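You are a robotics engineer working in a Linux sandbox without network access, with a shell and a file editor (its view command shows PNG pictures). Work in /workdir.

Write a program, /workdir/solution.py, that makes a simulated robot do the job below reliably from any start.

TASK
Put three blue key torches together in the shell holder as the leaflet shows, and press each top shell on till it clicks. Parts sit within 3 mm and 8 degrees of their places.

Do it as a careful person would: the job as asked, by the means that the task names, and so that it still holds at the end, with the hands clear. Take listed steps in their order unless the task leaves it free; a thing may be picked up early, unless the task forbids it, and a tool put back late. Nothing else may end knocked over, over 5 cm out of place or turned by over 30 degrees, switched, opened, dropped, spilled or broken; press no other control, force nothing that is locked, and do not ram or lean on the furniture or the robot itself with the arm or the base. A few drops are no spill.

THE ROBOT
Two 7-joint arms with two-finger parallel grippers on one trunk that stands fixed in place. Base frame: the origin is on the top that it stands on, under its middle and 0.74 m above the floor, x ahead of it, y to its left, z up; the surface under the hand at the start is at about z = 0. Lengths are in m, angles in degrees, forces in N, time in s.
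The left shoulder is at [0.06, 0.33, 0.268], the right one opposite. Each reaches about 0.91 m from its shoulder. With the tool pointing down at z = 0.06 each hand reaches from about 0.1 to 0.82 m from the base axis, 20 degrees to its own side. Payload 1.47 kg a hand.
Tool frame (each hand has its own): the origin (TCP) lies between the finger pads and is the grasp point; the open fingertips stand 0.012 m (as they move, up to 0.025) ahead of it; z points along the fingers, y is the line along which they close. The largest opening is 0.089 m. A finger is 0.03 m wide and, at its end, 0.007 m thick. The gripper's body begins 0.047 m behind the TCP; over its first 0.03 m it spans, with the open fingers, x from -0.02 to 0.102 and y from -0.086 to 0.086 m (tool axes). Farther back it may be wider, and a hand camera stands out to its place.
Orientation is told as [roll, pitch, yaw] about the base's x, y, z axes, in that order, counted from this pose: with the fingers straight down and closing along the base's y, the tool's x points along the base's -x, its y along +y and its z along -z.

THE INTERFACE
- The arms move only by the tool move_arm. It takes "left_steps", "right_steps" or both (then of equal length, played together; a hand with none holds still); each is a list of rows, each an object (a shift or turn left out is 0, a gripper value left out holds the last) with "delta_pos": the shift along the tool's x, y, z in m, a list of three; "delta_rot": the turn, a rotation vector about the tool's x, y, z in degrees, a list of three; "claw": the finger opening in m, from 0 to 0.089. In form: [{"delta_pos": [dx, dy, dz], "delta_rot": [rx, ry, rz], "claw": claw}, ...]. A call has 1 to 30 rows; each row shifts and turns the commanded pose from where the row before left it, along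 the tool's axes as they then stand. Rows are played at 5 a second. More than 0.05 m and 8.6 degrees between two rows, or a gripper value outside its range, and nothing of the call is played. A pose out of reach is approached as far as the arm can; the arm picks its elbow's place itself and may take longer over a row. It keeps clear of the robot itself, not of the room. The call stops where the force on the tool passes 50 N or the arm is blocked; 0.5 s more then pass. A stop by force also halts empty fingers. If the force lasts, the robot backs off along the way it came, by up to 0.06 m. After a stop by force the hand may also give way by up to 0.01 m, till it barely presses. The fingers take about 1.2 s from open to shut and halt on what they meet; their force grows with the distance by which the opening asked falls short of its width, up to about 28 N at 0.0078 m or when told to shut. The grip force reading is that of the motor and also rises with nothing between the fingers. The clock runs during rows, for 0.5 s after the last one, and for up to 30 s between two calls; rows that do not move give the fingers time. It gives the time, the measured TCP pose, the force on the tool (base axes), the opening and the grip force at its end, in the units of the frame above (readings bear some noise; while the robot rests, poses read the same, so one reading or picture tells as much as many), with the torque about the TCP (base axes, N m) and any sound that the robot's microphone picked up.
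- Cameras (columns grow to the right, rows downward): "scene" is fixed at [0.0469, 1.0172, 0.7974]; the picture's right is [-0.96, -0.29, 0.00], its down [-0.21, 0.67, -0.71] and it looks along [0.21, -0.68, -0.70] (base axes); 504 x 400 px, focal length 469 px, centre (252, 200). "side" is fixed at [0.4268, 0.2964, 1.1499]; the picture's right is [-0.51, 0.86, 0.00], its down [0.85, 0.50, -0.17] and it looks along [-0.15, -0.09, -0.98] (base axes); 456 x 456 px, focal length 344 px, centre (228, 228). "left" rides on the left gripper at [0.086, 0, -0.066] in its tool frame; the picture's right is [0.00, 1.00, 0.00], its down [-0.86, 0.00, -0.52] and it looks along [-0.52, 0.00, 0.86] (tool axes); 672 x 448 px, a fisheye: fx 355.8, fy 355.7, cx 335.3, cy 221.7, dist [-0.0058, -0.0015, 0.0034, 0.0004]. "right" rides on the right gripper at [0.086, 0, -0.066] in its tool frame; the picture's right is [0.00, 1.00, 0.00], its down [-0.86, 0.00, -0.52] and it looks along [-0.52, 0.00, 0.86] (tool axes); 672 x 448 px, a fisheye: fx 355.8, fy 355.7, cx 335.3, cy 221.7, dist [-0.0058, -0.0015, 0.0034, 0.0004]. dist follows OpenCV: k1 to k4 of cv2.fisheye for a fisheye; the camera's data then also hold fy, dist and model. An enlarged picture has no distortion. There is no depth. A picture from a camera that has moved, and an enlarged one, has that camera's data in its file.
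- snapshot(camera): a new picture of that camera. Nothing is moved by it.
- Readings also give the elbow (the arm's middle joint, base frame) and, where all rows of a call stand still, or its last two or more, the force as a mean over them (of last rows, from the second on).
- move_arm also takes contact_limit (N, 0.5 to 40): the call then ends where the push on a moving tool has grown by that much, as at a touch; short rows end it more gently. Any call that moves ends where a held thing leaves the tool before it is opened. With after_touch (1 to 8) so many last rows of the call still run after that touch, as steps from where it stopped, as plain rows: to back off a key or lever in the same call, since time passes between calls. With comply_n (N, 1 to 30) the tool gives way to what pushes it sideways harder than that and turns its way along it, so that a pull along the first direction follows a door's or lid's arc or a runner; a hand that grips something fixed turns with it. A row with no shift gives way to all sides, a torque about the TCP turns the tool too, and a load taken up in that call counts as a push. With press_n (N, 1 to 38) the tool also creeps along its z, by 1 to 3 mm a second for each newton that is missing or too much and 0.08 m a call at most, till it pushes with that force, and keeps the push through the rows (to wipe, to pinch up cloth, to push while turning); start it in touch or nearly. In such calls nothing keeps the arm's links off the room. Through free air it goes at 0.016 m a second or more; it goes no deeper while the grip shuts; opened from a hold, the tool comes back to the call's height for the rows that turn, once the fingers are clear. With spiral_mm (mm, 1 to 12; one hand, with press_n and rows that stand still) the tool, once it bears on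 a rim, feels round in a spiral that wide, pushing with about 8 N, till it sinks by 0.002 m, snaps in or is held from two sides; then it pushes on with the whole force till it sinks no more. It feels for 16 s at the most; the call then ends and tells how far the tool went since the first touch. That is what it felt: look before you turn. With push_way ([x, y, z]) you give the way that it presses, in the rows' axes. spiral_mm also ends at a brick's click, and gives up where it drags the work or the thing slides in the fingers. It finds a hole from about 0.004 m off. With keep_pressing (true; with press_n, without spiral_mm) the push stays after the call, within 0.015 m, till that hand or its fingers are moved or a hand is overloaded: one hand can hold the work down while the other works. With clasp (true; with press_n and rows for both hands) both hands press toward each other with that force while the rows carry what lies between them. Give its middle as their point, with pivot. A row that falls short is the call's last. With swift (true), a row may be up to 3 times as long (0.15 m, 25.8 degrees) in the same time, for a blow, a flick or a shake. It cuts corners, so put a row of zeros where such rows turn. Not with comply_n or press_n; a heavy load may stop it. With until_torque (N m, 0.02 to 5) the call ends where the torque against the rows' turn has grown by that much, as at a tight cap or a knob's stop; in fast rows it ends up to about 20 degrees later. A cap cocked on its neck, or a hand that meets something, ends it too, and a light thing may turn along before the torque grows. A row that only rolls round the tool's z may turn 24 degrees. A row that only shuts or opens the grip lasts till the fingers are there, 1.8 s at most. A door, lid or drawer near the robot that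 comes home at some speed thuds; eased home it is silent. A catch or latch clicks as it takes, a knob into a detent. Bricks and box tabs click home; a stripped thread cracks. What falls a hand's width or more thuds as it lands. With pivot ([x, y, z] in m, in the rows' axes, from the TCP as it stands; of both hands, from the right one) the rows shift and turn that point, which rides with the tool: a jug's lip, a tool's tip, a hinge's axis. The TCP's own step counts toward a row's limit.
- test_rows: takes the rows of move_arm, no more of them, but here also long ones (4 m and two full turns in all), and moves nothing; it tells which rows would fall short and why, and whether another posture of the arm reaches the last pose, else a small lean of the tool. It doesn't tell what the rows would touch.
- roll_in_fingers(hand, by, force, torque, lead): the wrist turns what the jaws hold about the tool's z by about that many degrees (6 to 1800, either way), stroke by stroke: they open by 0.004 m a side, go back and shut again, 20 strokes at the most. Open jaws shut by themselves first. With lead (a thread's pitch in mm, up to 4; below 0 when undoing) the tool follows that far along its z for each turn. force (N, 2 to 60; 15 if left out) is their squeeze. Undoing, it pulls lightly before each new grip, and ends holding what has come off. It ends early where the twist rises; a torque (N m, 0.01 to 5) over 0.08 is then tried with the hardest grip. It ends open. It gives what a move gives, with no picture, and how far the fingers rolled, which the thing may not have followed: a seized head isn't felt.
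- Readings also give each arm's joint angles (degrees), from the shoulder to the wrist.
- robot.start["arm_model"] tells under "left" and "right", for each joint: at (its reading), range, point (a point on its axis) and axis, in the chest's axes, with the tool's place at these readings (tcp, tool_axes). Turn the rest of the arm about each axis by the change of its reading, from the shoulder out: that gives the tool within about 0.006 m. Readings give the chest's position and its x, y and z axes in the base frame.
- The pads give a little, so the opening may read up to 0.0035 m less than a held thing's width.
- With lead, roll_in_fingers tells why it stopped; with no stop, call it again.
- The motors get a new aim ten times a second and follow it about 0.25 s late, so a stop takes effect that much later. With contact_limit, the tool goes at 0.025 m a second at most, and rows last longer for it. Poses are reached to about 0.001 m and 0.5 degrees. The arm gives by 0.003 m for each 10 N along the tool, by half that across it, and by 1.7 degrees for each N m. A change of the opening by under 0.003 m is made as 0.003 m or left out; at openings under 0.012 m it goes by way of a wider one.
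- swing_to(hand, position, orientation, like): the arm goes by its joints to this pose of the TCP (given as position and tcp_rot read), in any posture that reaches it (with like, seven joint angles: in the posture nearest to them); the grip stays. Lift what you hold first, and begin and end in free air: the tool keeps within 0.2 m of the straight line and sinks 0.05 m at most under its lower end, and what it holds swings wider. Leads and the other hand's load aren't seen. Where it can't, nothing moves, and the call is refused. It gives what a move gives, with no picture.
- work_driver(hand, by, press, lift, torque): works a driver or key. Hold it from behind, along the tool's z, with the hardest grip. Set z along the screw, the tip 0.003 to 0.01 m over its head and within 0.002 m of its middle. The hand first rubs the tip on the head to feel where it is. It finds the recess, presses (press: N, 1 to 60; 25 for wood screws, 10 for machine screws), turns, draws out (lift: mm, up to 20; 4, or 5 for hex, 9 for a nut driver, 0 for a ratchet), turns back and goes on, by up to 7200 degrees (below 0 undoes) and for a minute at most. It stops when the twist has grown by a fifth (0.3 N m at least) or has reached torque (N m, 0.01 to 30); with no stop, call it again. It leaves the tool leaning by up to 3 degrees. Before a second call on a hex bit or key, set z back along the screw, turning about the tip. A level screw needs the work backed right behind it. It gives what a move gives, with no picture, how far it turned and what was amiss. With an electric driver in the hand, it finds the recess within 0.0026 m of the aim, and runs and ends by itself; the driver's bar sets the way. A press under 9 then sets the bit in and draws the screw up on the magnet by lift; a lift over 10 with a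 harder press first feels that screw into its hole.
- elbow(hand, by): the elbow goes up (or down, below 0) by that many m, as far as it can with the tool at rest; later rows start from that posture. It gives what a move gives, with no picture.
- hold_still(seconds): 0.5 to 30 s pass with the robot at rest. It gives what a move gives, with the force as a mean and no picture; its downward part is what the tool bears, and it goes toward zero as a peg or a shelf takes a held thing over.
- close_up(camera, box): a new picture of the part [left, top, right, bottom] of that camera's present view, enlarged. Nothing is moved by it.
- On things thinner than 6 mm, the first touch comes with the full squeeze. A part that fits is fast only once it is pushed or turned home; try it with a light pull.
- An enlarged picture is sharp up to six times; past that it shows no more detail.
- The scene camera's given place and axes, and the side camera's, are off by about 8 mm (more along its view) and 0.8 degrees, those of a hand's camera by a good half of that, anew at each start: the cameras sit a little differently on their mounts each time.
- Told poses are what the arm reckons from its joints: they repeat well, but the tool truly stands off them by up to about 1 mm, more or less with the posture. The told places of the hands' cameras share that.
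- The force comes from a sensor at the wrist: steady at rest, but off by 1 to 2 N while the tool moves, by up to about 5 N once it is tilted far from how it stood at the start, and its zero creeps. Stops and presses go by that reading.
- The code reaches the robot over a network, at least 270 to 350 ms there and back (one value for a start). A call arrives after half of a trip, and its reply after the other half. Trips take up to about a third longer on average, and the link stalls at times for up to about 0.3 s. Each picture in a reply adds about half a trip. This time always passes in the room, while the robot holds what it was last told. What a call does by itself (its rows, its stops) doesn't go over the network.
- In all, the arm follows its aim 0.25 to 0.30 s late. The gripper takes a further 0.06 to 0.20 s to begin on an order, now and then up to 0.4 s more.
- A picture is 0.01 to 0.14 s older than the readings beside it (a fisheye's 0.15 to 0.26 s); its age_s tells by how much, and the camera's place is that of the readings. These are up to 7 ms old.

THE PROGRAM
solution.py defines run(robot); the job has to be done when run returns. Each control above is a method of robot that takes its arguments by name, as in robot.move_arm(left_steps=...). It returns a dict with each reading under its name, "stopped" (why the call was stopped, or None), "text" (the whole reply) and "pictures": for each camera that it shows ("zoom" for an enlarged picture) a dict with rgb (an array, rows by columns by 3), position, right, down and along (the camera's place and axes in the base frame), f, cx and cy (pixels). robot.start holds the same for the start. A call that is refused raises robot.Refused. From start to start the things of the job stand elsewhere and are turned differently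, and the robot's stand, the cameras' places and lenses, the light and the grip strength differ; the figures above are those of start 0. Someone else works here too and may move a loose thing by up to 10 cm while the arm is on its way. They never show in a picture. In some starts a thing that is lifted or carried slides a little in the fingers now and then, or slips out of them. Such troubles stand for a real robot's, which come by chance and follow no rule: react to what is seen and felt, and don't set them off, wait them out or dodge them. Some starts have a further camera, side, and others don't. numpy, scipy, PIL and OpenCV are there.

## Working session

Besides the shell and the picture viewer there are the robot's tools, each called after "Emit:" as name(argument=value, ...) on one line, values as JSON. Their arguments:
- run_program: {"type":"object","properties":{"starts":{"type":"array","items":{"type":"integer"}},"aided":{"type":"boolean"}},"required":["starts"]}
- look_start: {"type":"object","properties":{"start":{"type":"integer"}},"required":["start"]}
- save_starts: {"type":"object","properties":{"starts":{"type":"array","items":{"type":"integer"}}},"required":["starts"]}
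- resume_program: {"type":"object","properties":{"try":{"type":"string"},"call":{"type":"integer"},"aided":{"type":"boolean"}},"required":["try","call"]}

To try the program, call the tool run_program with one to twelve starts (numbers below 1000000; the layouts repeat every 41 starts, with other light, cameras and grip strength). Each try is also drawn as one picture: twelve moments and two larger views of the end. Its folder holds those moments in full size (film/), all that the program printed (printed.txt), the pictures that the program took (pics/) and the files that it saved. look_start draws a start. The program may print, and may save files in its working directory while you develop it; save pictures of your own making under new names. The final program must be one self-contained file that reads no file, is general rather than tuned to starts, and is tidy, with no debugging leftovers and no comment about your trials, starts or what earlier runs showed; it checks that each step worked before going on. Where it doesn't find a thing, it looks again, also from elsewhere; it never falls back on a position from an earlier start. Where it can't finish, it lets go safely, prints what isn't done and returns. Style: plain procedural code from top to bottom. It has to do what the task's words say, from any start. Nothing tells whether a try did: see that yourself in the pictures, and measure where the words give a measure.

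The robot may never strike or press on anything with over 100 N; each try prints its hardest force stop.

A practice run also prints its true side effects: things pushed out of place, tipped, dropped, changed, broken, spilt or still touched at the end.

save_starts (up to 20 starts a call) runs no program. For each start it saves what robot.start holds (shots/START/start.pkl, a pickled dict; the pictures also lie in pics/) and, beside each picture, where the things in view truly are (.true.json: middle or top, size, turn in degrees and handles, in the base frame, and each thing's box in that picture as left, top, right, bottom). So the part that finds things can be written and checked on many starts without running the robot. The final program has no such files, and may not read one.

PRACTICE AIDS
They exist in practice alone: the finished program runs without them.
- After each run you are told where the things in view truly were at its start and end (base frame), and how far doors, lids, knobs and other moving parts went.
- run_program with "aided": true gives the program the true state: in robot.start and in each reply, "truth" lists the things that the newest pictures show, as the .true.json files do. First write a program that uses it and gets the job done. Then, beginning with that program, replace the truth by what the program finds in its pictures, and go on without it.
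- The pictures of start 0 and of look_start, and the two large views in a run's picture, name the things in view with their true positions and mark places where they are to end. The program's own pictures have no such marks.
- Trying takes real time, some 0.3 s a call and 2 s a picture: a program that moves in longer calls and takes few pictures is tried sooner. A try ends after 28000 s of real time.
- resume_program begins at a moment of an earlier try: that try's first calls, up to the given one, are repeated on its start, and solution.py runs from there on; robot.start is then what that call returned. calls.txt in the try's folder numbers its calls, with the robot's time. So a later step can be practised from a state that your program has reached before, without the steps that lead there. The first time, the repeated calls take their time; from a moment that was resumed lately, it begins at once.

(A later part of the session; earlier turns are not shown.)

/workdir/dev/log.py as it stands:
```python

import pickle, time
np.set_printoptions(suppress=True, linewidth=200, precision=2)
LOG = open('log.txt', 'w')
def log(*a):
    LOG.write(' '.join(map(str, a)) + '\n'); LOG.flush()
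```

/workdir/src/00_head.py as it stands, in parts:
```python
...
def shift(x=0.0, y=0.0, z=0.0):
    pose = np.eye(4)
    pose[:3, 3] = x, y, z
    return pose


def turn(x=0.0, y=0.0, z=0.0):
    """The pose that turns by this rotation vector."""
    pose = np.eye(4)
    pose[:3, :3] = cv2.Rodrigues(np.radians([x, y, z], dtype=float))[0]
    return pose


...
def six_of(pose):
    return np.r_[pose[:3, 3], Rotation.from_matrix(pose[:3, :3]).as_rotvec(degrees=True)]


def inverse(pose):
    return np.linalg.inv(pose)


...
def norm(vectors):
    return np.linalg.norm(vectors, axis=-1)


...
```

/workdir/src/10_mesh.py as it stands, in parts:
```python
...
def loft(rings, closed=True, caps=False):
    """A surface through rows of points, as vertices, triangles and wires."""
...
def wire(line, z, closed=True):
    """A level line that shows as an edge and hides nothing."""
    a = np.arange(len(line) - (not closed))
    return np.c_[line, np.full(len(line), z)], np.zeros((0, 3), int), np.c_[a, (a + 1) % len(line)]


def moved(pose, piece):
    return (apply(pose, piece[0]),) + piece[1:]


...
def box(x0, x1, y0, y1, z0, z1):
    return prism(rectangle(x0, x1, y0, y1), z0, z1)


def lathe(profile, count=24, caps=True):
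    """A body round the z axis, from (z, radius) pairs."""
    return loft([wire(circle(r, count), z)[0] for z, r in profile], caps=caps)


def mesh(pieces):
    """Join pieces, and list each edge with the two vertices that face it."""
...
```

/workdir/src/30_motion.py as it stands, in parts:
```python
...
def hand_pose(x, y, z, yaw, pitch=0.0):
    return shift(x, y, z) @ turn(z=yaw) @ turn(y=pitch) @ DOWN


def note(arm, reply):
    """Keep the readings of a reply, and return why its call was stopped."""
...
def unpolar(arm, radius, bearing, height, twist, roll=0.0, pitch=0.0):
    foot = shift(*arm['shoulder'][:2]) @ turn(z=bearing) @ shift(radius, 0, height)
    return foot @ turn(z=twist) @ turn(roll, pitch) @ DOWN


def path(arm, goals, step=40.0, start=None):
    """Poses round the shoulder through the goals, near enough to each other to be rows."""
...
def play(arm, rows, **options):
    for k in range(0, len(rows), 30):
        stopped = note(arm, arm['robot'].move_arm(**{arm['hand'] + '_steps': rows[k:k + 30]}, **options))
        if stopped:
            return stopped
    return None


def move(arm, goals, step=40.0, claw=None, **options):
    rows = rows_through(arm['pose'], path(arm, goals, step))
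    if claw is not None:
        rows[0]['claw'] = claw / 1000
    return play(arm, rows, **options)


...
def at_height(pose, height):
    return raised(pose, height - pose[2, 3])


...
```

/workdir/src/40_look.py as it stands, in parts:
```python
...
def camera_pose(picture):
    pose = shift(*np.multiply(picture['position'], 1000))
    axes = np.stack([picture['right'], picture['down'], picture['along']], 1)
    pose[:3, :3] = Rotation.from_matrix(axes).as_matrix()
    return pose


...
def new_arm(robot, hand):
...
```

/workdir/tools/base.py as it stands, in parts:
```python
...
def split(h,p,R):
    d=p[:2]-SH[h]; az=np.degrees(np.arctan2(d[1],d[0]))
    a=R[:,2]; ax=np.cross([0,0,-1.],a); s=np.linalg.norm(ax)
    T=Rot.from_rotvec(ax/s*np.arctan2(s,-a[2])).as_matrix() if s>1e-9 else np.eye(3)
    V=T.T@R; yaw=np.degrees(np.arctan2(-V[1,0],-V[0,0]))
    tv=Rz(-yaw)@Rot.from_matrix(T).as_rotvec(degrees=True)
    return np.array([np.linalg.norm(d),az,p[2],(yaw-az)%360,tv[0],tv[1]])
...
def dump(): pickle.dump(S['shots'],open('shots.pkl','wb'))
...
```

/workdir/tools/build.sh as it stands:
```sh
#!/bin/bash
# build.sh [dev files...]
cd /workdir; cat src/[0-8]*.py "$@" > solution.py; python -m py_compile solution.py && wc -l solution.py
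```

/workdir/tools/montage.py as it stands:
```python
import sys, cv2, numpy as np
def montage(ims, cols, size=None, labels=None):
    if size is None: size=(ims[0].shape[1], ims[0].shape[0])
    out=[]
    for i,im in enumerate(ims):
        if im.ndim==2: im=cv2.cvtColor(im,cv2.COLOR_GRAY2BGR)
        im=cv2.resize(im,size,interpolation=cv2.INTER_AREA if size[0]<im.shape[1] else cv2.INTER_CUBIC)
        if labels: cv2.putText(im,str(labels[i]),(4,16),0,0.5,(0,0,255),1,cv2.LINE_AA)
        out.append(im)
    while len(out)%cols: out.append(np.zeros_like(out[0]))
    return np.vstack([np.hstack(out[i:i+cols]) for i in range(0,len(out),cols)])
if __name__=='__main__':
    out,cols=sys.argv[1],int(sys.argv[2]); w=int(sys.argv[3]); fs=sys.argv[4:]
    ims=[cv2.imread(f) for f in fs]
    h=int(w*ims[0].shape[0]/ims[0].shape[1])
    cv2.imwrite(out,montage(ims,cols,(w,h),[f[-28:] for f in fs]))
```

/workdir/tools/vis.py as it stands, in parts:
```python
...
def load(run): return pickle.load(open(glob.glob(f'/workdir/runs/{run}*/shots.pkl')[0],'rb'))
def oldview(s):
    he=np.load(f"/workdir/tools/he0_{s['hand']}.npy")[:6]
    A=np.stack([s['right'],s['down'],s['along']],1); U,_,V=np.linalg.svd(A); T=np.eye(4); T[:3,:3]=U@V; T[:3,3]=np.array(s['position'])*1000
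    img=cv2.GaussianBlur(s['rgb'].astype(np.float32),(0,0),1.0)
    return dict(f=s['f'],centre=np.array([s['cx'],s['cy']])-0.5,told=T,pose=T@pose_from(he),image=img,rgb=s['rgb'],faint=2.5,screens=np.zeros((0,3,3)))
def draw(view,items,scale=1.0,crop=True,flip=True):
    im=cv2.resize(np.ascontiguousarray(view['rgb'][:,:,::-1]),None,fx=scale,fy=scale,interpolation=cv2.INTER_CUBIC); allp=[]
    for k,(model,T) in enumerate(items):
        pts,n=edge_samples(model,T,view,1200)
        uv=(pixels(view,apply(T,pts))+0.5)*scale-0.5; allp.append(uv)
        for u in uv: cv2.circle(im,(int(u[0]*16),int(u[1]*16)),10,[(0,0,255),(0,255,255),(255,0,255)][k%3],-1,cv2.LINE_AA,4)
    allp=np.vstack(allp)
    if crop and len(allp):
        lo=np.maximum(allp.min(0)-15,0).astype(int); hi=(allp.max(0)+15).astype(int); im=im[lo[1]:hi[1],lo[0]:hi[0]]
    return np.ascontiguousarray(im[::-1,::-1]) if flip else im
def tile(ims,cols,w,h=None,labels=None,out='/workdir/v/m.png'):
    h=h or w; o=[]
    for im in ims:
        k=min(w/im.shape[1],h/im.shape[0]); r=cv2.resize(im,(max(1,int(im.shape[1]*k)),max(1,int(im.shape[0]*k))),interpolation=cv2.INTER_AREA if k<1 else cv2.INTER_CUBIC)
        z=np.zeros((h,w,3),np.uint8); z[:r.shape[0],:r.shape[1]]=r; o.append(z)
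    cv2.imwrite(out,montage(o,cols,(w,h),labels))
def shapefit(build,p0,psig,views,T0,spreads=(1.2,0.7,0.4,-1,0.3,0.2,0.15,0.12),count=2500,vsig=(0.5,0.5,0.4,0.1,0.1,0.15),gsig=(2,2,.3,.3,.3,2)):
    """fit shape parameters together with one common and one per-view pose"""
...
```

View /workdir/v/m.png

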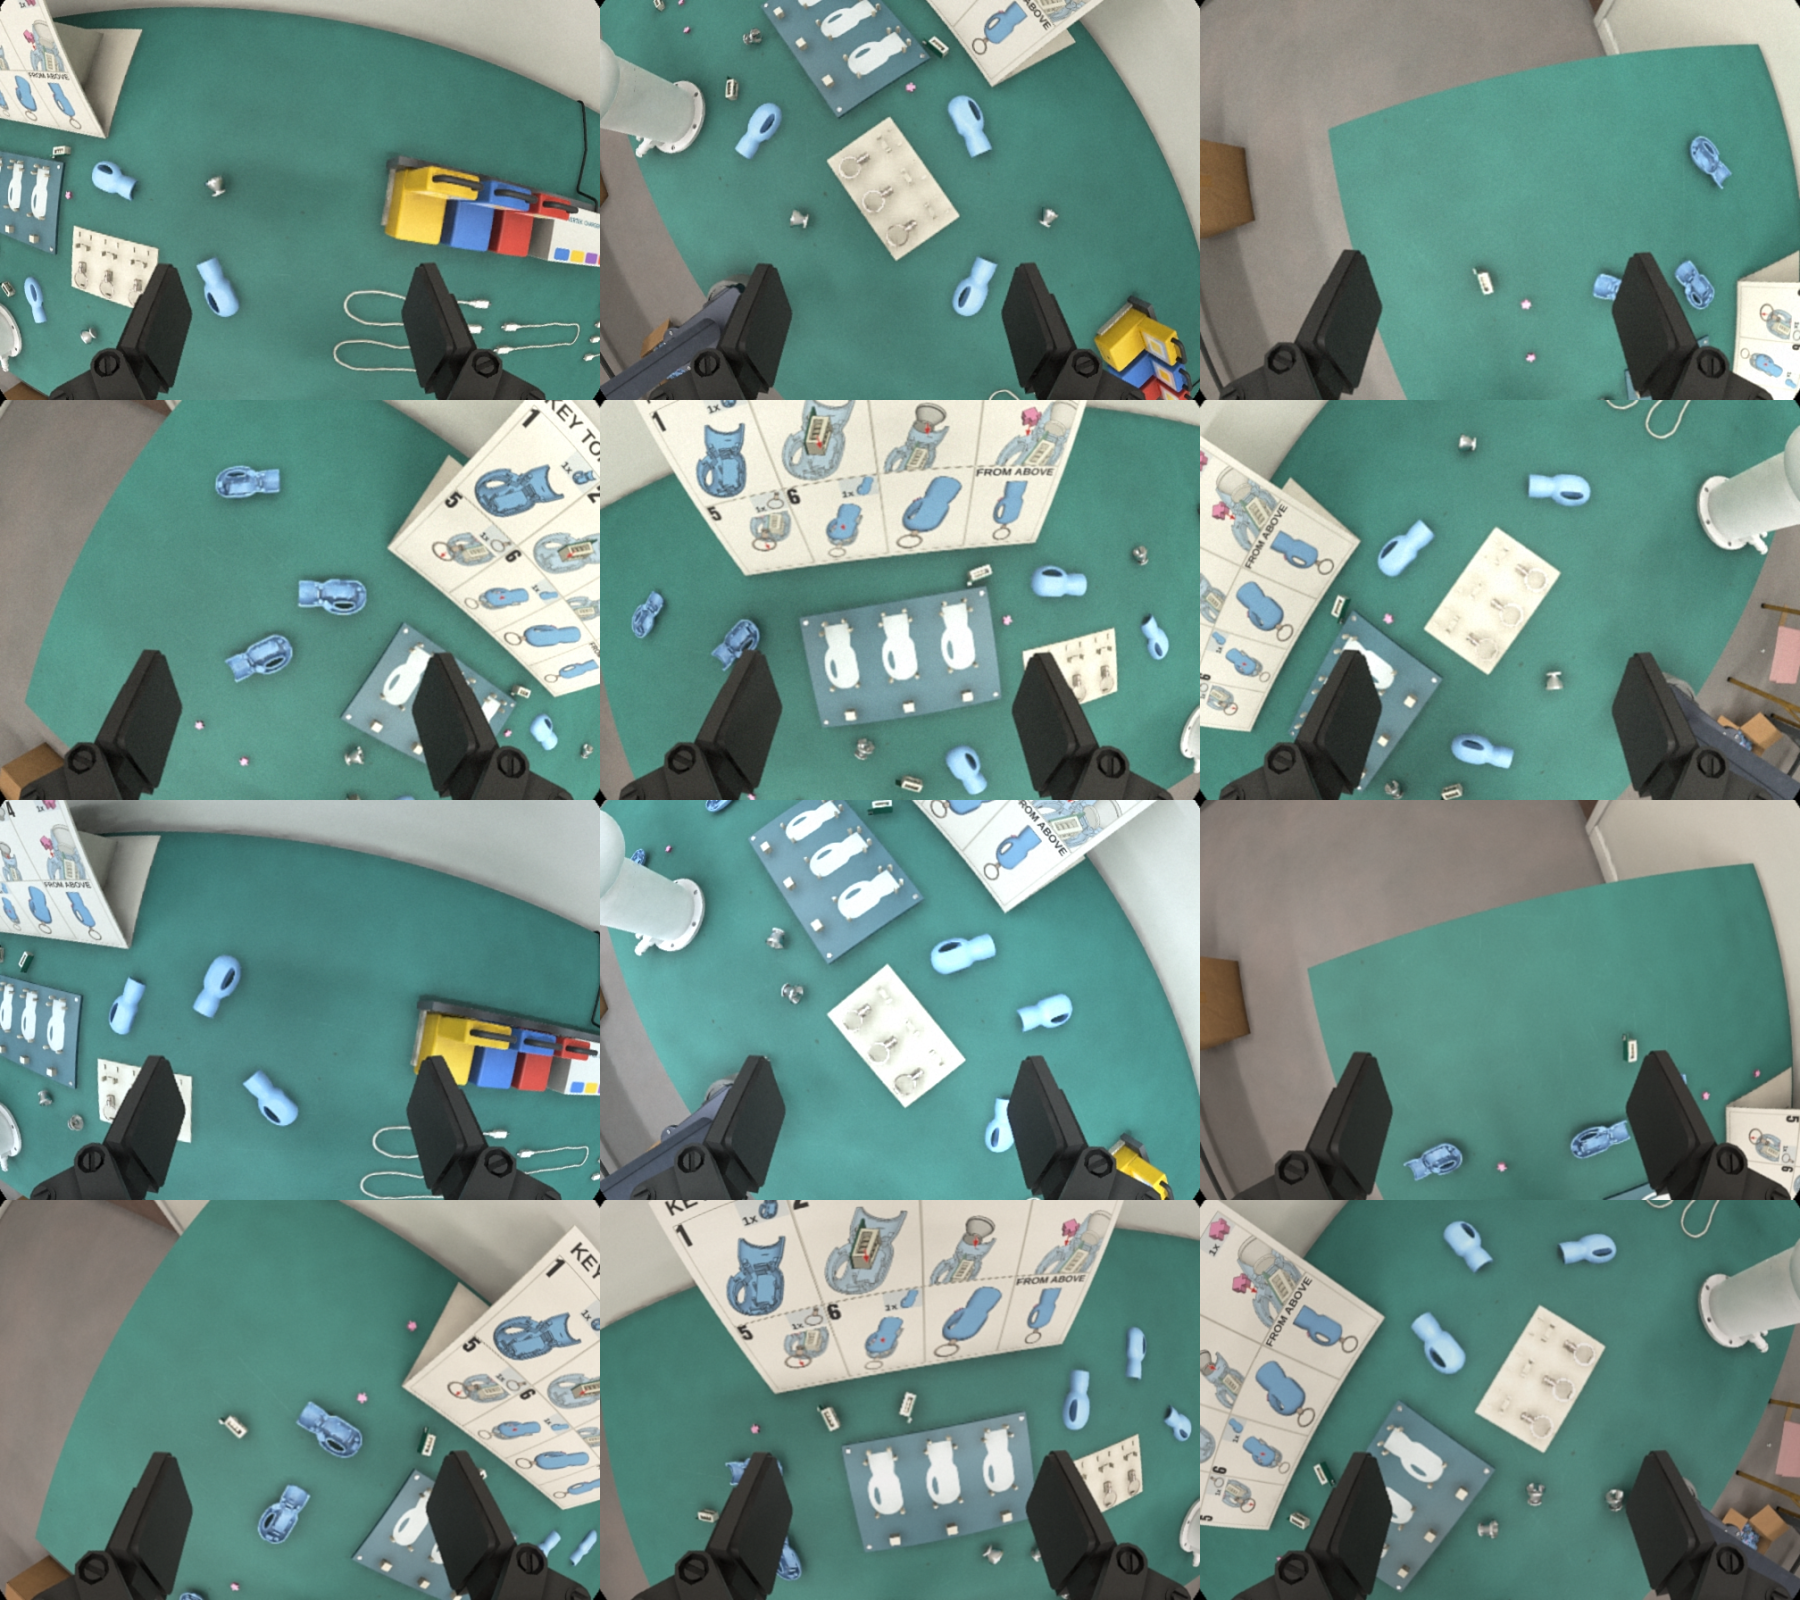

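```bash
cd /workdir; cat > tools/t1.py <<'E'
from vis import *
for s in load('007')[:30:2]:
    a=dict(hand=s['hand']); note(a,s['read'])
    print(s['hand'],np.round(six_of(inverse(a['pose'])@camera_pose(s)),2))
for n in range(6):
    st=pickle.load(open(f'/workdir/shots/{n}/start.pkl','rb'))
    for h in ['left','right']:
        a=dict(hand=h); note(a,st); print(n,h,np.round(six_of(inverse(a['pose'])@camera_pose(st['pictures'][h])),2),st['pictures'][h]['f'],st['pictures'][h]['cx'],st['pictures'][h]['rgb'].shape)
E
cd tools; python t1.py; head -c 1500 ../runs/008_start7/calls.txt; cat ../runs/008_start7/pics/00[012]_right.json
```

```text
left [ 85.78   0.08 -65.82 -24.45 -24.38  87.59]
left [ 86.66   0.07 -65.77 -24.32 -24.39  87.56]
left [ 86.2    0.16 -65.62 -24.44 -24.39  87.64]
left [ 85.77   0.18 -65.86 -24.47 -24.37  87.55]
left [ 87.26  -0.28 -65.93 -24.35 -24.43  87.53]
left [ 87.3    0.04 -65.66 -24.37 -24.47  87.57]
left [ 86.23   0.31 -65.42 -24.4  -24.43  87.58]
left [ 86.91  -0.36 -66.17 -24.35 -24.39  87.65]
left [ 85.61  -0.16 -65.93 -24.45 -24.4   87.58]
left [ 86.21   0.06 -65.68 -24.41 -24.41  87.57]
left [ 86.94  -0.28 -65.66 -24.37 -24.37  87.57]
right [ 86.85  -0.63 -66.03 -24.46 -24.42  87.58]
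right [ 86.97   0.64 -66.35 -24.36 -24.44  87.57]
right [ 86.23   0.17 -65.72 -24.41 -24.34  87.59]
right [ 86.68  -0.48 -66.25 -24.38 -24.45  87.53]
0 left [ 86.     0.3  -65.7  -24.46 -24.36  87.62] 355.8 335.3 (448, 672, 3)
0 right [ 85.8   -0.08 -66.1  -24.42 -24.41  87.58] 355.8 335.3 (448, 672, 3)
1 left [ 87.    -0.4  -65.6  -24.37 -24.29  87.64] 355.8 335.3 (448, 672, 3)
1 right [ 87.2    0.2  -66.3  -24.36 -24.31  87.65] 355.8 335.3 (448, 672, 3)
2 left [ 86.18  -0.41 -65.7  -24.35 -24.39  87.6 ] 355.8 335.3 (448, 672, 3)
2 right [ 86.5   -0.8  -66.1  -24.4  -24.36  87.58] 355.8 335.3 (448, 672, 3)
3 left [ 86.8    0.49 -65.7  -24.39 -24.3   87.64] 355.8 335.3 (448, 672, 3)
3 right [ 86.5    0.6  -66.   -24.32 -24.34  87.63] 355.8 335.3 (448, 672, 3)
4 left [ 85.97  -0.05 -65.9  -24.35 -24.37  87.63] 355.8 335.3 (448, 672, 3)
4 right [ 86.2   -0.5  -66.1  -24.37 -24.4   87.61] 355.8 335.3 (448, 672, 3)
5 left [ 86.8    0.21 -65.7  -24.4  -24.47  87.57] 355.8 335.3 (448, 672, 3)
5 right [ 87.9    0.6  -65.5  -24.41 -24.39  87.64] 355.8 335.3 (448, 672, 3)
1 0.2 s snapshot
2 0.6 s snapshot
3 7.6 s move_arm
4 9.7 s move_arm
5 16.5 s move_arm
6 18.7 s move_arm
7 22.9 s move_arm
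8 23.2 s snapshot
9 25.8 s move_arm
10 26.1 s snapshot
11 31.5 s move_arm
12 33.7 s move_arm
13 34.0 s snapshot
14 36.4 s move_arm
15 36.7 s snapshot
16 39.2 s move_arm
17 39.5 s snapshot
18 42.3 s move_arm
19 42.6 s snapshot
{"position": [0.3517, -0.1469, 0.3619], "right": [-0.0013, 1.0, -0.0011], "down": [0.856, 0.0016, 0.5171], "along": [0.5171, -0.0003, -0.856], "f": 355.8, "cx": 335.3, "cy": 221.7, "fy": 355.7, "dist": [-0.0058, -0.0015, 0.0034, 0.0004], "model": "fisheye", "age_s": 0.192}{"position": [0.3517, -0.147, 0.362], "right": [-0.0007, 1.0, -0.0008], "down": [0.8557, 0.0009, 0.5176], "along": [0.5176, -0.0003, -0.8557], "f": 355.8, "cx": 335.3, "cy": 221.7, "fy": 355.7, "dist": [-0.0058, -0.0015, 0.0034, 0.0004], "model": "fisheye", "age_s": 0.182}
```

```bash
cd /workdir; cat > dev/steps.py <<'E'

def run(robot):
    arms = [new_arm(robot, h) for h in ('right', 'left')]
    move(arms[0], [at_height(arms[0]['pose'], 340), unpolar(arms[0], 330, -85, 340, 180)])
    arm = arms[1]
    move(arm, [hand_pose(300, 270, 250, 180, 31), hand_pose(305, 280, 70, 180, 31)])
    aim = np.zeros(3); out = []
    steps = [(0,0,0)] + [(0.3,0,0)]*6 + [(0,0.3,0)]*5 + [(0,-0.3,0)]*3 + [(-0.3,0,0)]*3 + [(2,0,0),(-2,0,0),(0,2,0),(0,-2,0),(0,0,10),(0,0,-10),(0,0,-2),(0,0,-2),(0,0,-2),(0.3,0,-2),(0,0.3,-2),(0,0,10),(0,0,40),(0,0,-40)]
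    R = hand_pose(0, 0, 0, 180, 31)[:3, :3]
    for d in steps:
        aim += d
        play(arm, [{'delta_pos': (R.T @ np.array(d) / 1000).tolist()}])
        reply = robot.close_up(camera='left', box=[255, 141, 415, 301])
        p = reply['pictures']['zoom']
        out.append(dict(aim=aim.copy(), pose=arm['pose'], pic=p, text=reply['text'], keys=list(reply)))
    pickle.dump(out, open('shots.pkl', 'wb'))
E
tools/build.sh dev/log.py dev/steps.py
```

```text
422 solution.py
```

Emit:
run_program(starts=[0])

```text
start 0: the program ran to its end; ended at 67 s after 70 calls; force stops 0; side effects: none; picture: runs/009_start0/film.png
truly, at the start (base frame, m): bottom shell middle [0.299, 0.538, 0.01], turned 149.0 degrees; cell module middle [0.462, 0.151, 0.009], turned 101.0 degrees; lamp reflector middle [0.245, 0.347, 0.012], turned -34.0 degrees; large button middle [0.395, 0.118, 0.004], turned 59.0 degrees; swivel ring middle [0.268, 0.071, 0.013], turned 0.0 degrees; bottom shell middle [0.493, 0.687, 0.01], turned -55.0 degrees; cell module middle [0.174, 0.293, 0.009], turned 59.0 degrees; lamp reflector middle [0.161, 0.054, 0.012], turned 130.0 degrees; large button middle [0.161, 0.561, 0.004], turned 88.0 degrees; swivel ring middle [0.268, 0.015, 0.013], turned 0.0 degrees; bottom shell middle [0.421, 0.503, 0.01], turned 121.0 degrees; cell module middle [0.113, 0.612, 0.009], turned 93.0 degrees; lamp reflector middle [0.451, -0.147, 0.012], turned 31.0 degrees; large button middle [0.148, 0.477, 0.004], turned -86.0 degrees; swivel ring middle [0.268, -0.041, 0.013], turned 0.0 degrees; top shell middle [0.179, 0.201, 0.008], turned -159.0 degrees
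truly, at the end (base frame, m): bottom shell middle [0.299, 0.538, 0.01], turned 149.0 degrees; cell module middle [0.462, 0.151, 0.009], turned 101.0 degrees; lamp reflector middle [0.245, 0.347, 0.012], turned -34.0 degrees; large button middle [0.395, 0.118, 0.004], turned 59.0 degrees; swivel ring middle [0.268, 0.071, 0.013], turned 0.0 degrees; bottom shell middle [0.493, 0.687, 0.01], turned -55.0 degrees; cell module middle [0.174, 0.293, 0.009], turned 59.0 degrees; lamp reflector middle [0.161, 0.054, 0.012], turned 130.0 degrees; large button middle [0.161, 0.561, 0.004], turned 88.0 degrees; swivel ring middle [0.268, 0.015, 0.013], turned 0.0 degrees; bottom shell middle [0.421, 0.503, 0.01], turned 121.0 degrees; cell module middle [0.113, 0.612, 0.009], turned 93.0 degrees; lamp reflector middle [0.451, -0.147, 0.012], turned 31.0 degrees; large button middle [0.148, 0.477, 0.004], turned -86.0 degrees; swivel ring middle [0.268, -0.041, 0.013], turned 0.0 degrees; top shell middle [0.179, 0.201, 0.008], turned -159.0 degrees
```

```bash
cd /workdir; cat > tools/t1.py <<'E'
from vis import *
S=load('009')
print(S[0]['text'],S[0]['keys'])
g=lambda s:cv2.GaussianBlur(s['pic']['rgb'].astype(np.float32).mean(2),(0,0),1.5)
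g0=g(S[0]); c0=camera_pose(S[0]['pic']); f=S[0]['pic']['f']; h=c0[2,3]-8
for s in S:
    c=camera_pose(s['pic']); k=h/(c[2,3]-8)
    W=np.array([[k,0,336*(1-k)],[0,k,336*(1-k)]],np.float32)
    m=(s['aim'][:2]@c0[:2,:2])*f/h; W[:,2]-=m
    try: _,W=cv2.findTransformECC(g0,g(s),W,cv2.MOTION_AFFINE,(3,100,1e-6),None,1)
    except Exception as e: continue
    ctr=np.array([s['pic']['cx'],s['pic']['cy']]); sc=np.sqrt(np.linalg.det(W[:,:2]))
    d=-(W@np.r_[ctr,1]-ctr)/sc*h/f; dw=c0[:2,:2]@d
    hit=lambda c:c[:2,3]+c[:2,2]*(c[2,3]-8)
    print(np.round(s['aim'],1),'read-aim',np.round(s['pose'][:3,3]-S[0]['pose'][:3,3]-s['aim'],1),'cam-aim',np.round(c[:3,3]-c0[:3,3]-s['aim'],1),'hit-aim',np.round(hit(c)-hit(c0)-s['aim'][:2],2),'image-aim',np.round(dw-s['aim'][:2],2),round(h/sc-h-s['aim'][2],2), 'rot',np.round(six_of(inverse(c0)@c)[3:],2),round(np.degrees((W[1,0]-W[0,1])/2/sc),2))
cv2.imwrite('/workdir/v/m.png',S[0]['pic']['rgb'][:,:,::-1])
E
cd tools; python t1.py
```

```text
4.05 times; it has an f, cx and cy of its own ['stopped', 'text', '4.05 times; it has an f, cx and cy of its own', 'pictures']
[0. 0. 0.] read-aim [0. 0. 0.] cam-aim [0. 0. 0.] hit-aim [0. 0.] image-aim [-0. -0.] 0.0 rot [0. 0. 0.] -0.0
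[0.3 0.  0. ] read-aim [0.8 0.1 0.2] cam-aim [0.8 0.3 0.2] hit-aim [0.56 0.48] image-aim [0.69 0.43] -0.04 rot [-0.05 -0.04 -0.03] 0.03
[0.6 0.  0. ] read-aim [0.5 0.1 0.2] cam-aim [0.5 0.1 0.2] hit-aim [0.24 0.32] image-aim [0.33 0.35] -0.05 rot [-0.06 -0.05 -0.03] 0.04
[0.9 0.  0. ] read-aim [0.1 0.1 0.2] cam-aim [0.2 0.1 0.2] hit-aim [-0.06  0.35] image-aim [0.03 0.36] -0.06 rot [-0.06 -0.05 -0.03] 0.04
[1.2 0.  0. ] read-aim [-0.2  0.1  0.2] cam-aim [-0.1  0.1  0.2] hit-aim [-0.36  0.33] image-aim [-0.27  0.36] -0.06 rot [-0.06 -0.05 -0.03] 0.04
[1.5 0.  0. ] read-aim [-0.5  0.1  0.2] cam-aim [-0.4  0.1  0.2] hit-aim [-0.66  0.33] image-aim [-0.57  0.36] -0.05 rot [-0.06 -0.05 -0.03] 0.04
[1.8 0.  0. ] read-aim [0.4 0.4 0.1] cam-aim [0.4 0.  0. ] hit-aim [0.01 0.44] image-aim [0.15 0.65] 0.01 rot [-0.09 -0.1  -0.05] 0.07
[1.8 0.3 0. ] read-aim [0.2 0.1 0. ] cam-aim [ 0.3 -0.3 -0.1] hit-aim [-0.01  0.07] image-aim [0.04 0.23] -0.09 rot [-0.07 -0.08 -0.03] 0.03
[1.8 0.6 0. ] read-aim [ 0.2 -0.2  0. ] cam-aim [ 0.3 -0.5  0. ] hit-aim [ 0.02 -0.15] image-aim [ 0.12 -0.04] -0.1 rot [-0.06 -0.08 -0.03] 0.03
[1.8 0.9 0. ] read-aim [ 0.2 -0.5  0. ] cam-aim [ 0.3 -0.8  0. ] hit-aim [ 0.02 -0.45] image-aim [ 0.12 -0.33] -0.1 rot [-0.06 -0.08 -0.03] 0.04
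[1.8 1.2 0. ] read-aim [ 0.8  0.3 -0.1] cam-aim [ 1.  -0.  -0.1] hit-aim [0.85 0.05] image-aim [0.92 0.41] -0.16 rot [-0.03 -0.01  0.  ] -0.04
[1.8 1.5 0. ] read-aim [0.8 0.  0. ] cam-aim [ 1.1 -0.2 -0.1] hit-aim [ 0.95 -0.16] image-aim [0.96 0.15] -0.13 rot [-0.03 -0.01 -0.01] -0.03
[1.8 1.2 0. ] read-aim [0.8 0.3 0. ] cam-aim [ 1.1  0.1 -0.1] hit-aim [0.95 0.13] image-aim [0.96 0.44] -0.12 rot [-0.03 -0.01 -0.01] -0.03
[1.8 0.9 0. ] read-aim [0.8 0.6 0. ] cam-aim [ 1.1  0.4 -0.1] hit-aim [0.95 0.45] image-aim [0.96 0.75] -0.13 rot [-0.03 -0.01 -0.01] -0.03
[1.8 0.6 0. ] read-aim [ 1.1 -0.3  0.2] cam-aim [ 1.2 -0.2 -0.1] hit-aim [ 1.1  -0.07] image-aim [1.3 0. ] -0.15 rot [-0.02 -0.03 -0.01] -0.0
[1.5 0.6 0. ] read-aim [ 0.4 -0.5  0. ] cam-aim [ 0.5 -0.4 -0.2] hit-aim [ 0.53 -0.38] image-aim [ 0.51 -0.3 ] -0.14 rot [ 0.01 -0.01 -0.01] 0.01
[1.2 0.6 0. ] read-aim [ 0.9 -0.2  0. ] cam-aim [ 0.8 -0.1 -0.4] hit-aim [ 0.75 -0.02] image-aim [0.99 0.19] -0.24 rot [-0.01 -0.02 -0.01] 0.02
[0.9 0.6 0. ] read-aim [ 1.1 -0.4 -0.1] cam-aim [ 1.2 -0.3 -0.3] hit-aim [ 1.07 -0.12] image-aim [ 1.11 -0.15] -0.25 rot [-0.03 -0.04 -0.04] 0.02
[2.9 0.6 0. ] read-aim [ 0.3 -0.  -0.3] cam-aim [ 0.2  0.1 -0.4] hit-aim [0.13 0.15] image-aim [0.41 0.1 ] -0.66 rot [-0.02 -0.01  0.01] -0.01
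[0.9 0.6 0. ] read-aim [ 0.8  0.2 -0.3] cam-aim [ 1.   0.2 -0.5] hit-aim [1.06 0.12] image-aim [1.01 0.24] -0.45 rot [0.01 0.02 0.01] -0.03
[0.9 2.6 0. ] read-aim [ 0.4 -0.5 -0.5] cam-aim [ 0.3 -0.4 -0.5] hit-aim [ 0.28 -0.48] image-aim [ 0.43 -0.35] -0.62 rot [-0.01  0.02  0.03] -0.09
[0.9 0.6 0. ] read-aim [ 0.9  0.5 -0.2] cam-aim [ 0.9  0.5 -0.3] hit-aim [0.64 0.81] image-aim [0.9  1.17] -0.53 rot [-0.06 -0.07 -0.07] 0.07
[ 0.9  0.6 10. ] read-aim [ 0.6  0.2 -0.3] cam-aim [ 1.  -0.1 -0.7] hit-aim [0.62 0.44] image-aim [0.6 0.7] -0.32 rot [-0.06 -0.11 -0.05] 0.04
[0.9 0.6 0. ] read-aim [ 1.  -0.1  0.3] cam-aim [ 1.  -0.2  0.1] hit-aim [0.66 0.16] image-aim [0.85 0.18] 0.01 rot [-0.07 -0.08 -0.05] 0.05
[ 0.9  0.6 -2. ] read-aim [ 0.8 -0.3  0.5] cam-aim [ 1.2 -0.1 -0.2] hit-aim [0.4  0.02] image-aim [0.63 0.23] -0.16 rot [-0.18 -0.03 -0.04] 0.02
[ 0.9  0.6 -4. ] read-aim [ 0.8 -0.   1.2] cam-aim [ 1.1 -0.2  0.9] hit-aim [ 0.34 -0.03] image-aim [0.62 0.08] 0.7 rot [-0.18 -0.04 -0.05] 0.03
[ 0.9  0.6 -6. ] read-aim [ 1.3 -0.4  1.8] cam-aim [ 1.4 -0.6  1.5] hit-aim [ 0.57 -0.44] image-aim [ 0.94 -0.23] 1.29 rot [-0.2  -0.04 -0.02] 0.03
[ 1.2  0.6 -8. ] read-aim [ 1.1 -0.3  3.9] cam-aim [ 1.2 -0.6  3.5] hit-aim [ 0.37 -0.43] image-aim [ 0.69 -0.18] 3.33 rot [-0.2  -0.04 -0.02] 0.03
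[  1.2   0.9 -10. ] read-aim [ 0.9 -1.1  3.8] cam-aim [ 2.7 -1.3  2.9] hit-aim [-0.7   0.35] image-aim [-0.84  0.11] 2.7 rot [-0.79 -0.38 -0.03] 0.06
[1.2 0.9 0. ] read-aim [ 1.  -0.5  3. ] cam-aim [ 2.1 -1.   2.3] hit-aim [-0.92  0.45] image-aim [-0.63  0.63] 2.36 rot [-0.66 -0.32 -0.06] 0.07
[ 1.2  0.9 40. ] read-aim [ 2.9 -1.4  3.1] cam-aim [ 4.  -2.   2.4] hit-aim [ 0.17 -0.13] image-aim [0.27 0.07] 3.23 rot [-0.65 -0.33 -0.05] 0.11
[1.2 0.9 0. ] read-aim [ 1.6 -1.1  3.7] cam-aim [ 2.7 -1.6  2.9] hit-aim [-0.23 -0.2 ] image-aim [-0.36  0.08] 2.76 rot [-0.64 -0.31 -0.06] 0.11
```

```bash
cd /workdir; cat > tools/fit_shell.py <<'E'
from vis import *
from scipy.interpolate import PchipInterpolator as PC
O=np.array([(-43.9,0.3,2.3),(-43.6,-3.7,6.3),(-42.8,-6.2,9.8),(-41.5,-9.0,11.9),(-39.5,-12.1,15.0),(-37,-14.4,17.9),(-34,-16.7,20.2),(-31,-18.2,21.9),(-28,-18.7,23.1),(-24,-18.7,24.3),(-19,-18.7,25.1),(-13,-18.7,25.5),(-7,-18.7,25.1),(-2,-18.7,24.4),(2,-18.7,23.2),(5,-18.3,22.1),(8,-17.0,20.4),(11,-14.9,18.2),(13,-14.2,16.2),(15,-14.2,14.5),(18,-14.6,14.6),(22,-15.6,15.5),(26,-16.2,16.1),(34,-16.2,16.1),(43.9,-16.1,16.1)])
XS=O[:,0]; N=len(XS)
DX=np.array([-43.9,-42.8,-39.5,-34,-28,-19,-7,2,8,13,18,26,43.9]); D0=np.array([1.5,5,9.5,13,15,16,16,15.5,14.5,14,14.6,16,16])
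HA=np.arange(16)*np.pi/8
def inset(line,d,closed=True):
    t=np.gradient(line,axis=0) if not closed else np.roll(line,-1,0)-np.roll(line,1,0)
    return line+d*t[:,::-1]*[-1,1]/norm(t)[:,None]
names=dict(lo=O[:,1],hi=O[:,2],xe=[-43.9,43.9],dep=D0,n=[2.3,2],wall=[1.5],rim=[16],hole=[-15.1,14.4,13.3,4.0,0.0],
  ribx=[-21,-3.3,1.5],riby=[-11.95,2.35,2],ribz=[14,7],rear=[-27,1.6,-9.5,0.4,14],front=[11.1,1.6,-4.3,3.7,14],
  rib=[17,19.2,-4.8,4.8,14],rest=[23,6],blk=[19.2,23.8,9.7,12.7,14],post=[15.7,9.5,-35.3,-9,2.8,16,1.1,19.5],rr=[-36.8,-35,-4,5,16],lip=[42.4,12.5],
  seat=[7,15.5,50,12,4.9,-6,2],stop=[2.8,5,-5.5,-3,15.5],notch=[-1.5,3.8,13.3])
keys=list(names); p0=np.concatenate([np.array(names[k],float) for k in keys]); cut=np.cumsum([len(names[k]) for k in keys])[:-1]
def unpack(p): return dict(zip(keys,np.split(p,cut)))
def build(p):
    P=unpack(p); xs=XS.copy(); xs[:3]+=P['xe'][0]-XS[0]; xs[-1]=P['xe'][1]; H=P['rim'][0]
    dep=PC(DX,P['dep'])(XS); n=np.interp(XS,[5,18],P['n']); a=np.linspace(0,np.pi,15)
    cy=np.sign(np.cos(a))*np.abs(np.cos(a))**(2/n[:,None]); sz=np.abs(np.sin(a))**(2/n[:,None])
    mid,half=(P['hi']+P['lo'])/2,(P['hi']-P['lo'])/2
    hull=loft(np.stack([xs[:,None]+0*a,mid[:,None]+half[:,None]*cy,H-dep[:,None]*sz],-1),closed=False)
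    line=np.vstack([np.c_[xs,P['hi']][::-1],np.c_[xs,P['lo']]]); inner=inset(line,P['wall'][0],False); inner[[0,-1],0]=P['lip'][0]
    h=P['hole']; a=np.arange(24)*np.pi/12; hole=np.c_[h[0]+h[2]*np.cos(a),h[1]+h[3]*np.sin(a)+h[4]*np.cos(2*a)]; ho=inset(hole,-P['wall'][0])
    pcs=[hull,wire(inner[:6],H,False),wire(inner[8:22],H,False),wire(inner[28:],H,False),loft([wire(hole,5)[0],wire(hole,H)[0],wire(ho,H)[0],wire(ho,9)[0]])]
    z=P['ribz'][1]
    for x in P['ribx'][:2]:
        w=P['ribx'][2]; y0,y1,t=P['riby']
        pcs+=[box(x-w,x+w,y0-t,y0,z,P['ribz'][0]),box(x-w,x+w,y1,y1+t,z,P['ribz'][0])]
    r=P['rear']; pcs.append(box(r[0]-r[1],r[0],r[2],r[3],z,r[4])); r=P['front']; pcs.append(box(r[0],r[0]+r[1],r[2],r[3],z,r[4]))
    r=P['rib']; pcs+=[box(r[0],r[1],r[2],r[3],6,r[4]),box(r[1],P['rest'][0],r[2],r[3],3,P['rest'][1])]
    r=P['blk']; pcs+=[box(r[0],r[1],r[2],r[3],9,r[4]),box(r[0],r[1],-r[3],-r[2],9,r[4])]
    r=P['post']
    for x,y in [(r[0],r[1]),(r[0],-r[1]),(r[2],r[3])]: pcs.append(moved(shift(x,y),lathe([(10,r[4]),(r[5],r[4]),(r[5],r[6]),(r[7]-0.8,r[6]),(r[7],0.5)],10)))
    r=P['rr']; pcs.append(box(r[0],r[1],r[2],r[3],11,r[4]))
    a=np.linspace(0,np.pi,13); pcs.append(moved(shift(0,0,H)@turn(y=90),wire(P['lip'][1]*np.c_[np.sin(a),np.cos(a)],xs[-1],False)))
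    pcs.append(moved(shift(0,0,H)@turn(y=90),wire(P['lip'][1]*np.c_[np.sin(a),np.cos(a)],P['lip'][0],False)))
    s=P['seat']; F=shift(s[0],s[1])@turn(z=s[2]); r=P['stop']
    pcs+=[moved(F,box(r[2],r[3],r[0],r[1],s[3],r[4])),moved(F,box(r[2],r[3],-r[1],-r[0],s[3],r[4]))]
    return mesh(pcs)
if __name__=='__main__':
    V=[oldview(s) for s in load('006') if s['tag']=='bottom']
    T0=shift(299,538,0)@turn(z=149)@shift(0,-3.4)
    import os
    if os.path.exists('shell_p.npy') and len(np.load('shell_p.npy'))==len(p0) and 'again' in sys.argv: p0=np.load('shell_p.npy')
    sig=np.full(len(p0),0.6); sig[:2*N]=0.25; S=unpack(sig); S['dep'][:]=1; S['n'][:]=0.3; S['rim'][:]=0.01; S['seat'][2]=3
    p,Ts=shapefit(build,p0,sig,V,T0,spreads=(1.2,0.7,0.4,-1,0.7,0.5,0.3,0.2,0.15,0.12),count=3000)
    for k,v in unpack(p).items(): print(k,np.round(v,2).tolist())
    np.save('shell_p.npy',p); pickle.dump(Ts,open('shell_T.pkl','wb'))
    tile([draw(v,[(build(p),T)],2) for v,T in zip(V,Ts)][:6],3,660,600)
E
cd tools; sed -i 's/edge_samples(model,T,view,1200)/edge_samples(model,T,view,2000)/' vis.py; time python fit_shell.py
```

```text
found 0.635 g [-1.3  -0.53  0.25 -0.03 -0.13  0.47]
[[ 0.24 -0.07  0.49  0.19  0.01  0.02]
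 [-0.85 -0.21  0.08 -0.18  0.06  0.02]
 [ 0.62 -0.59  0.24 -0.03 -0.13 -0.05]
 [ 0.55  0.57 -0.28  0.12  0.12 -0.02]
 [-0.82  0.77  0.42 -0.06  0.14  0.13]
 [ 0.18 -0.5  -0.5  -0.05 -0.2  -0.09]]
lo [0.12, -3.45, -6.06, -9.03, -12.08, -14.63, -16.94, -18.37, -18.86, -18.9, -18.89, -18.89, -18.89, -18.9, -18.85, -18.44, -17.14, -14.97, -14.05, -14.1, -14.64, -15.49, -16.25, -16.35, -16.21]
hi [2.33, 6.52, 9.59, 12.33, 15.44, 18.03, 20.28, 21.88, 23.16, 24.33, 25.14, 25.45, 25.17, 24.38, 23.35, 22.09, 20.32, 18.16, 16.22, 14.22, 14.64, 15.52, 16.3, 16.4, 16.33]
xe [-43.8, 44.21]
dep [2.3, 5.89, 9.55, 13.43, 15.44, 15.92, 16.11, 16.25, 13.87, 13.88, 14.62, 16.45, 15.51]
n [2.36, 1.96]
wall [1.57]
rim [16.0]
hole [-15.0, 14.01, 13.83, 4.18, -0.56]
ribx [-21.03, -3.11, 1.55]
riby [-11.64, 2.93, 2.01]
ribz [13.03, 6.34]
rear [-26.84, 1.93, -9.01, 0.95, 13.09]
front [11.77, 1.79, -4.03, 3.98, 13.06]
rib [17.26, 19.33, -4.92, 4.97, 14.09]
rest [24.19, 6.12]
blk [19.68, 24.26, 9.86, 12.8, 14.14]
post [15.92, 9.35, -34.43, -7.98, 2.73, 16.03, 1.07, 19.18]
rr [-36.4, -34.58, -3.02, 6.34, 15.59]
lip [42.71, 12.42]
seat [6.97, 15.6, 51.53, 11.92, 4.9, -6.0, 2.0]
stop [3.44, 5.93, -4.98, -3.45, 15.57]
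notch [-1.5, 3.8, 13.3]
real	0m52.308s
user	0m54.097s
sys	0m0.649s
```

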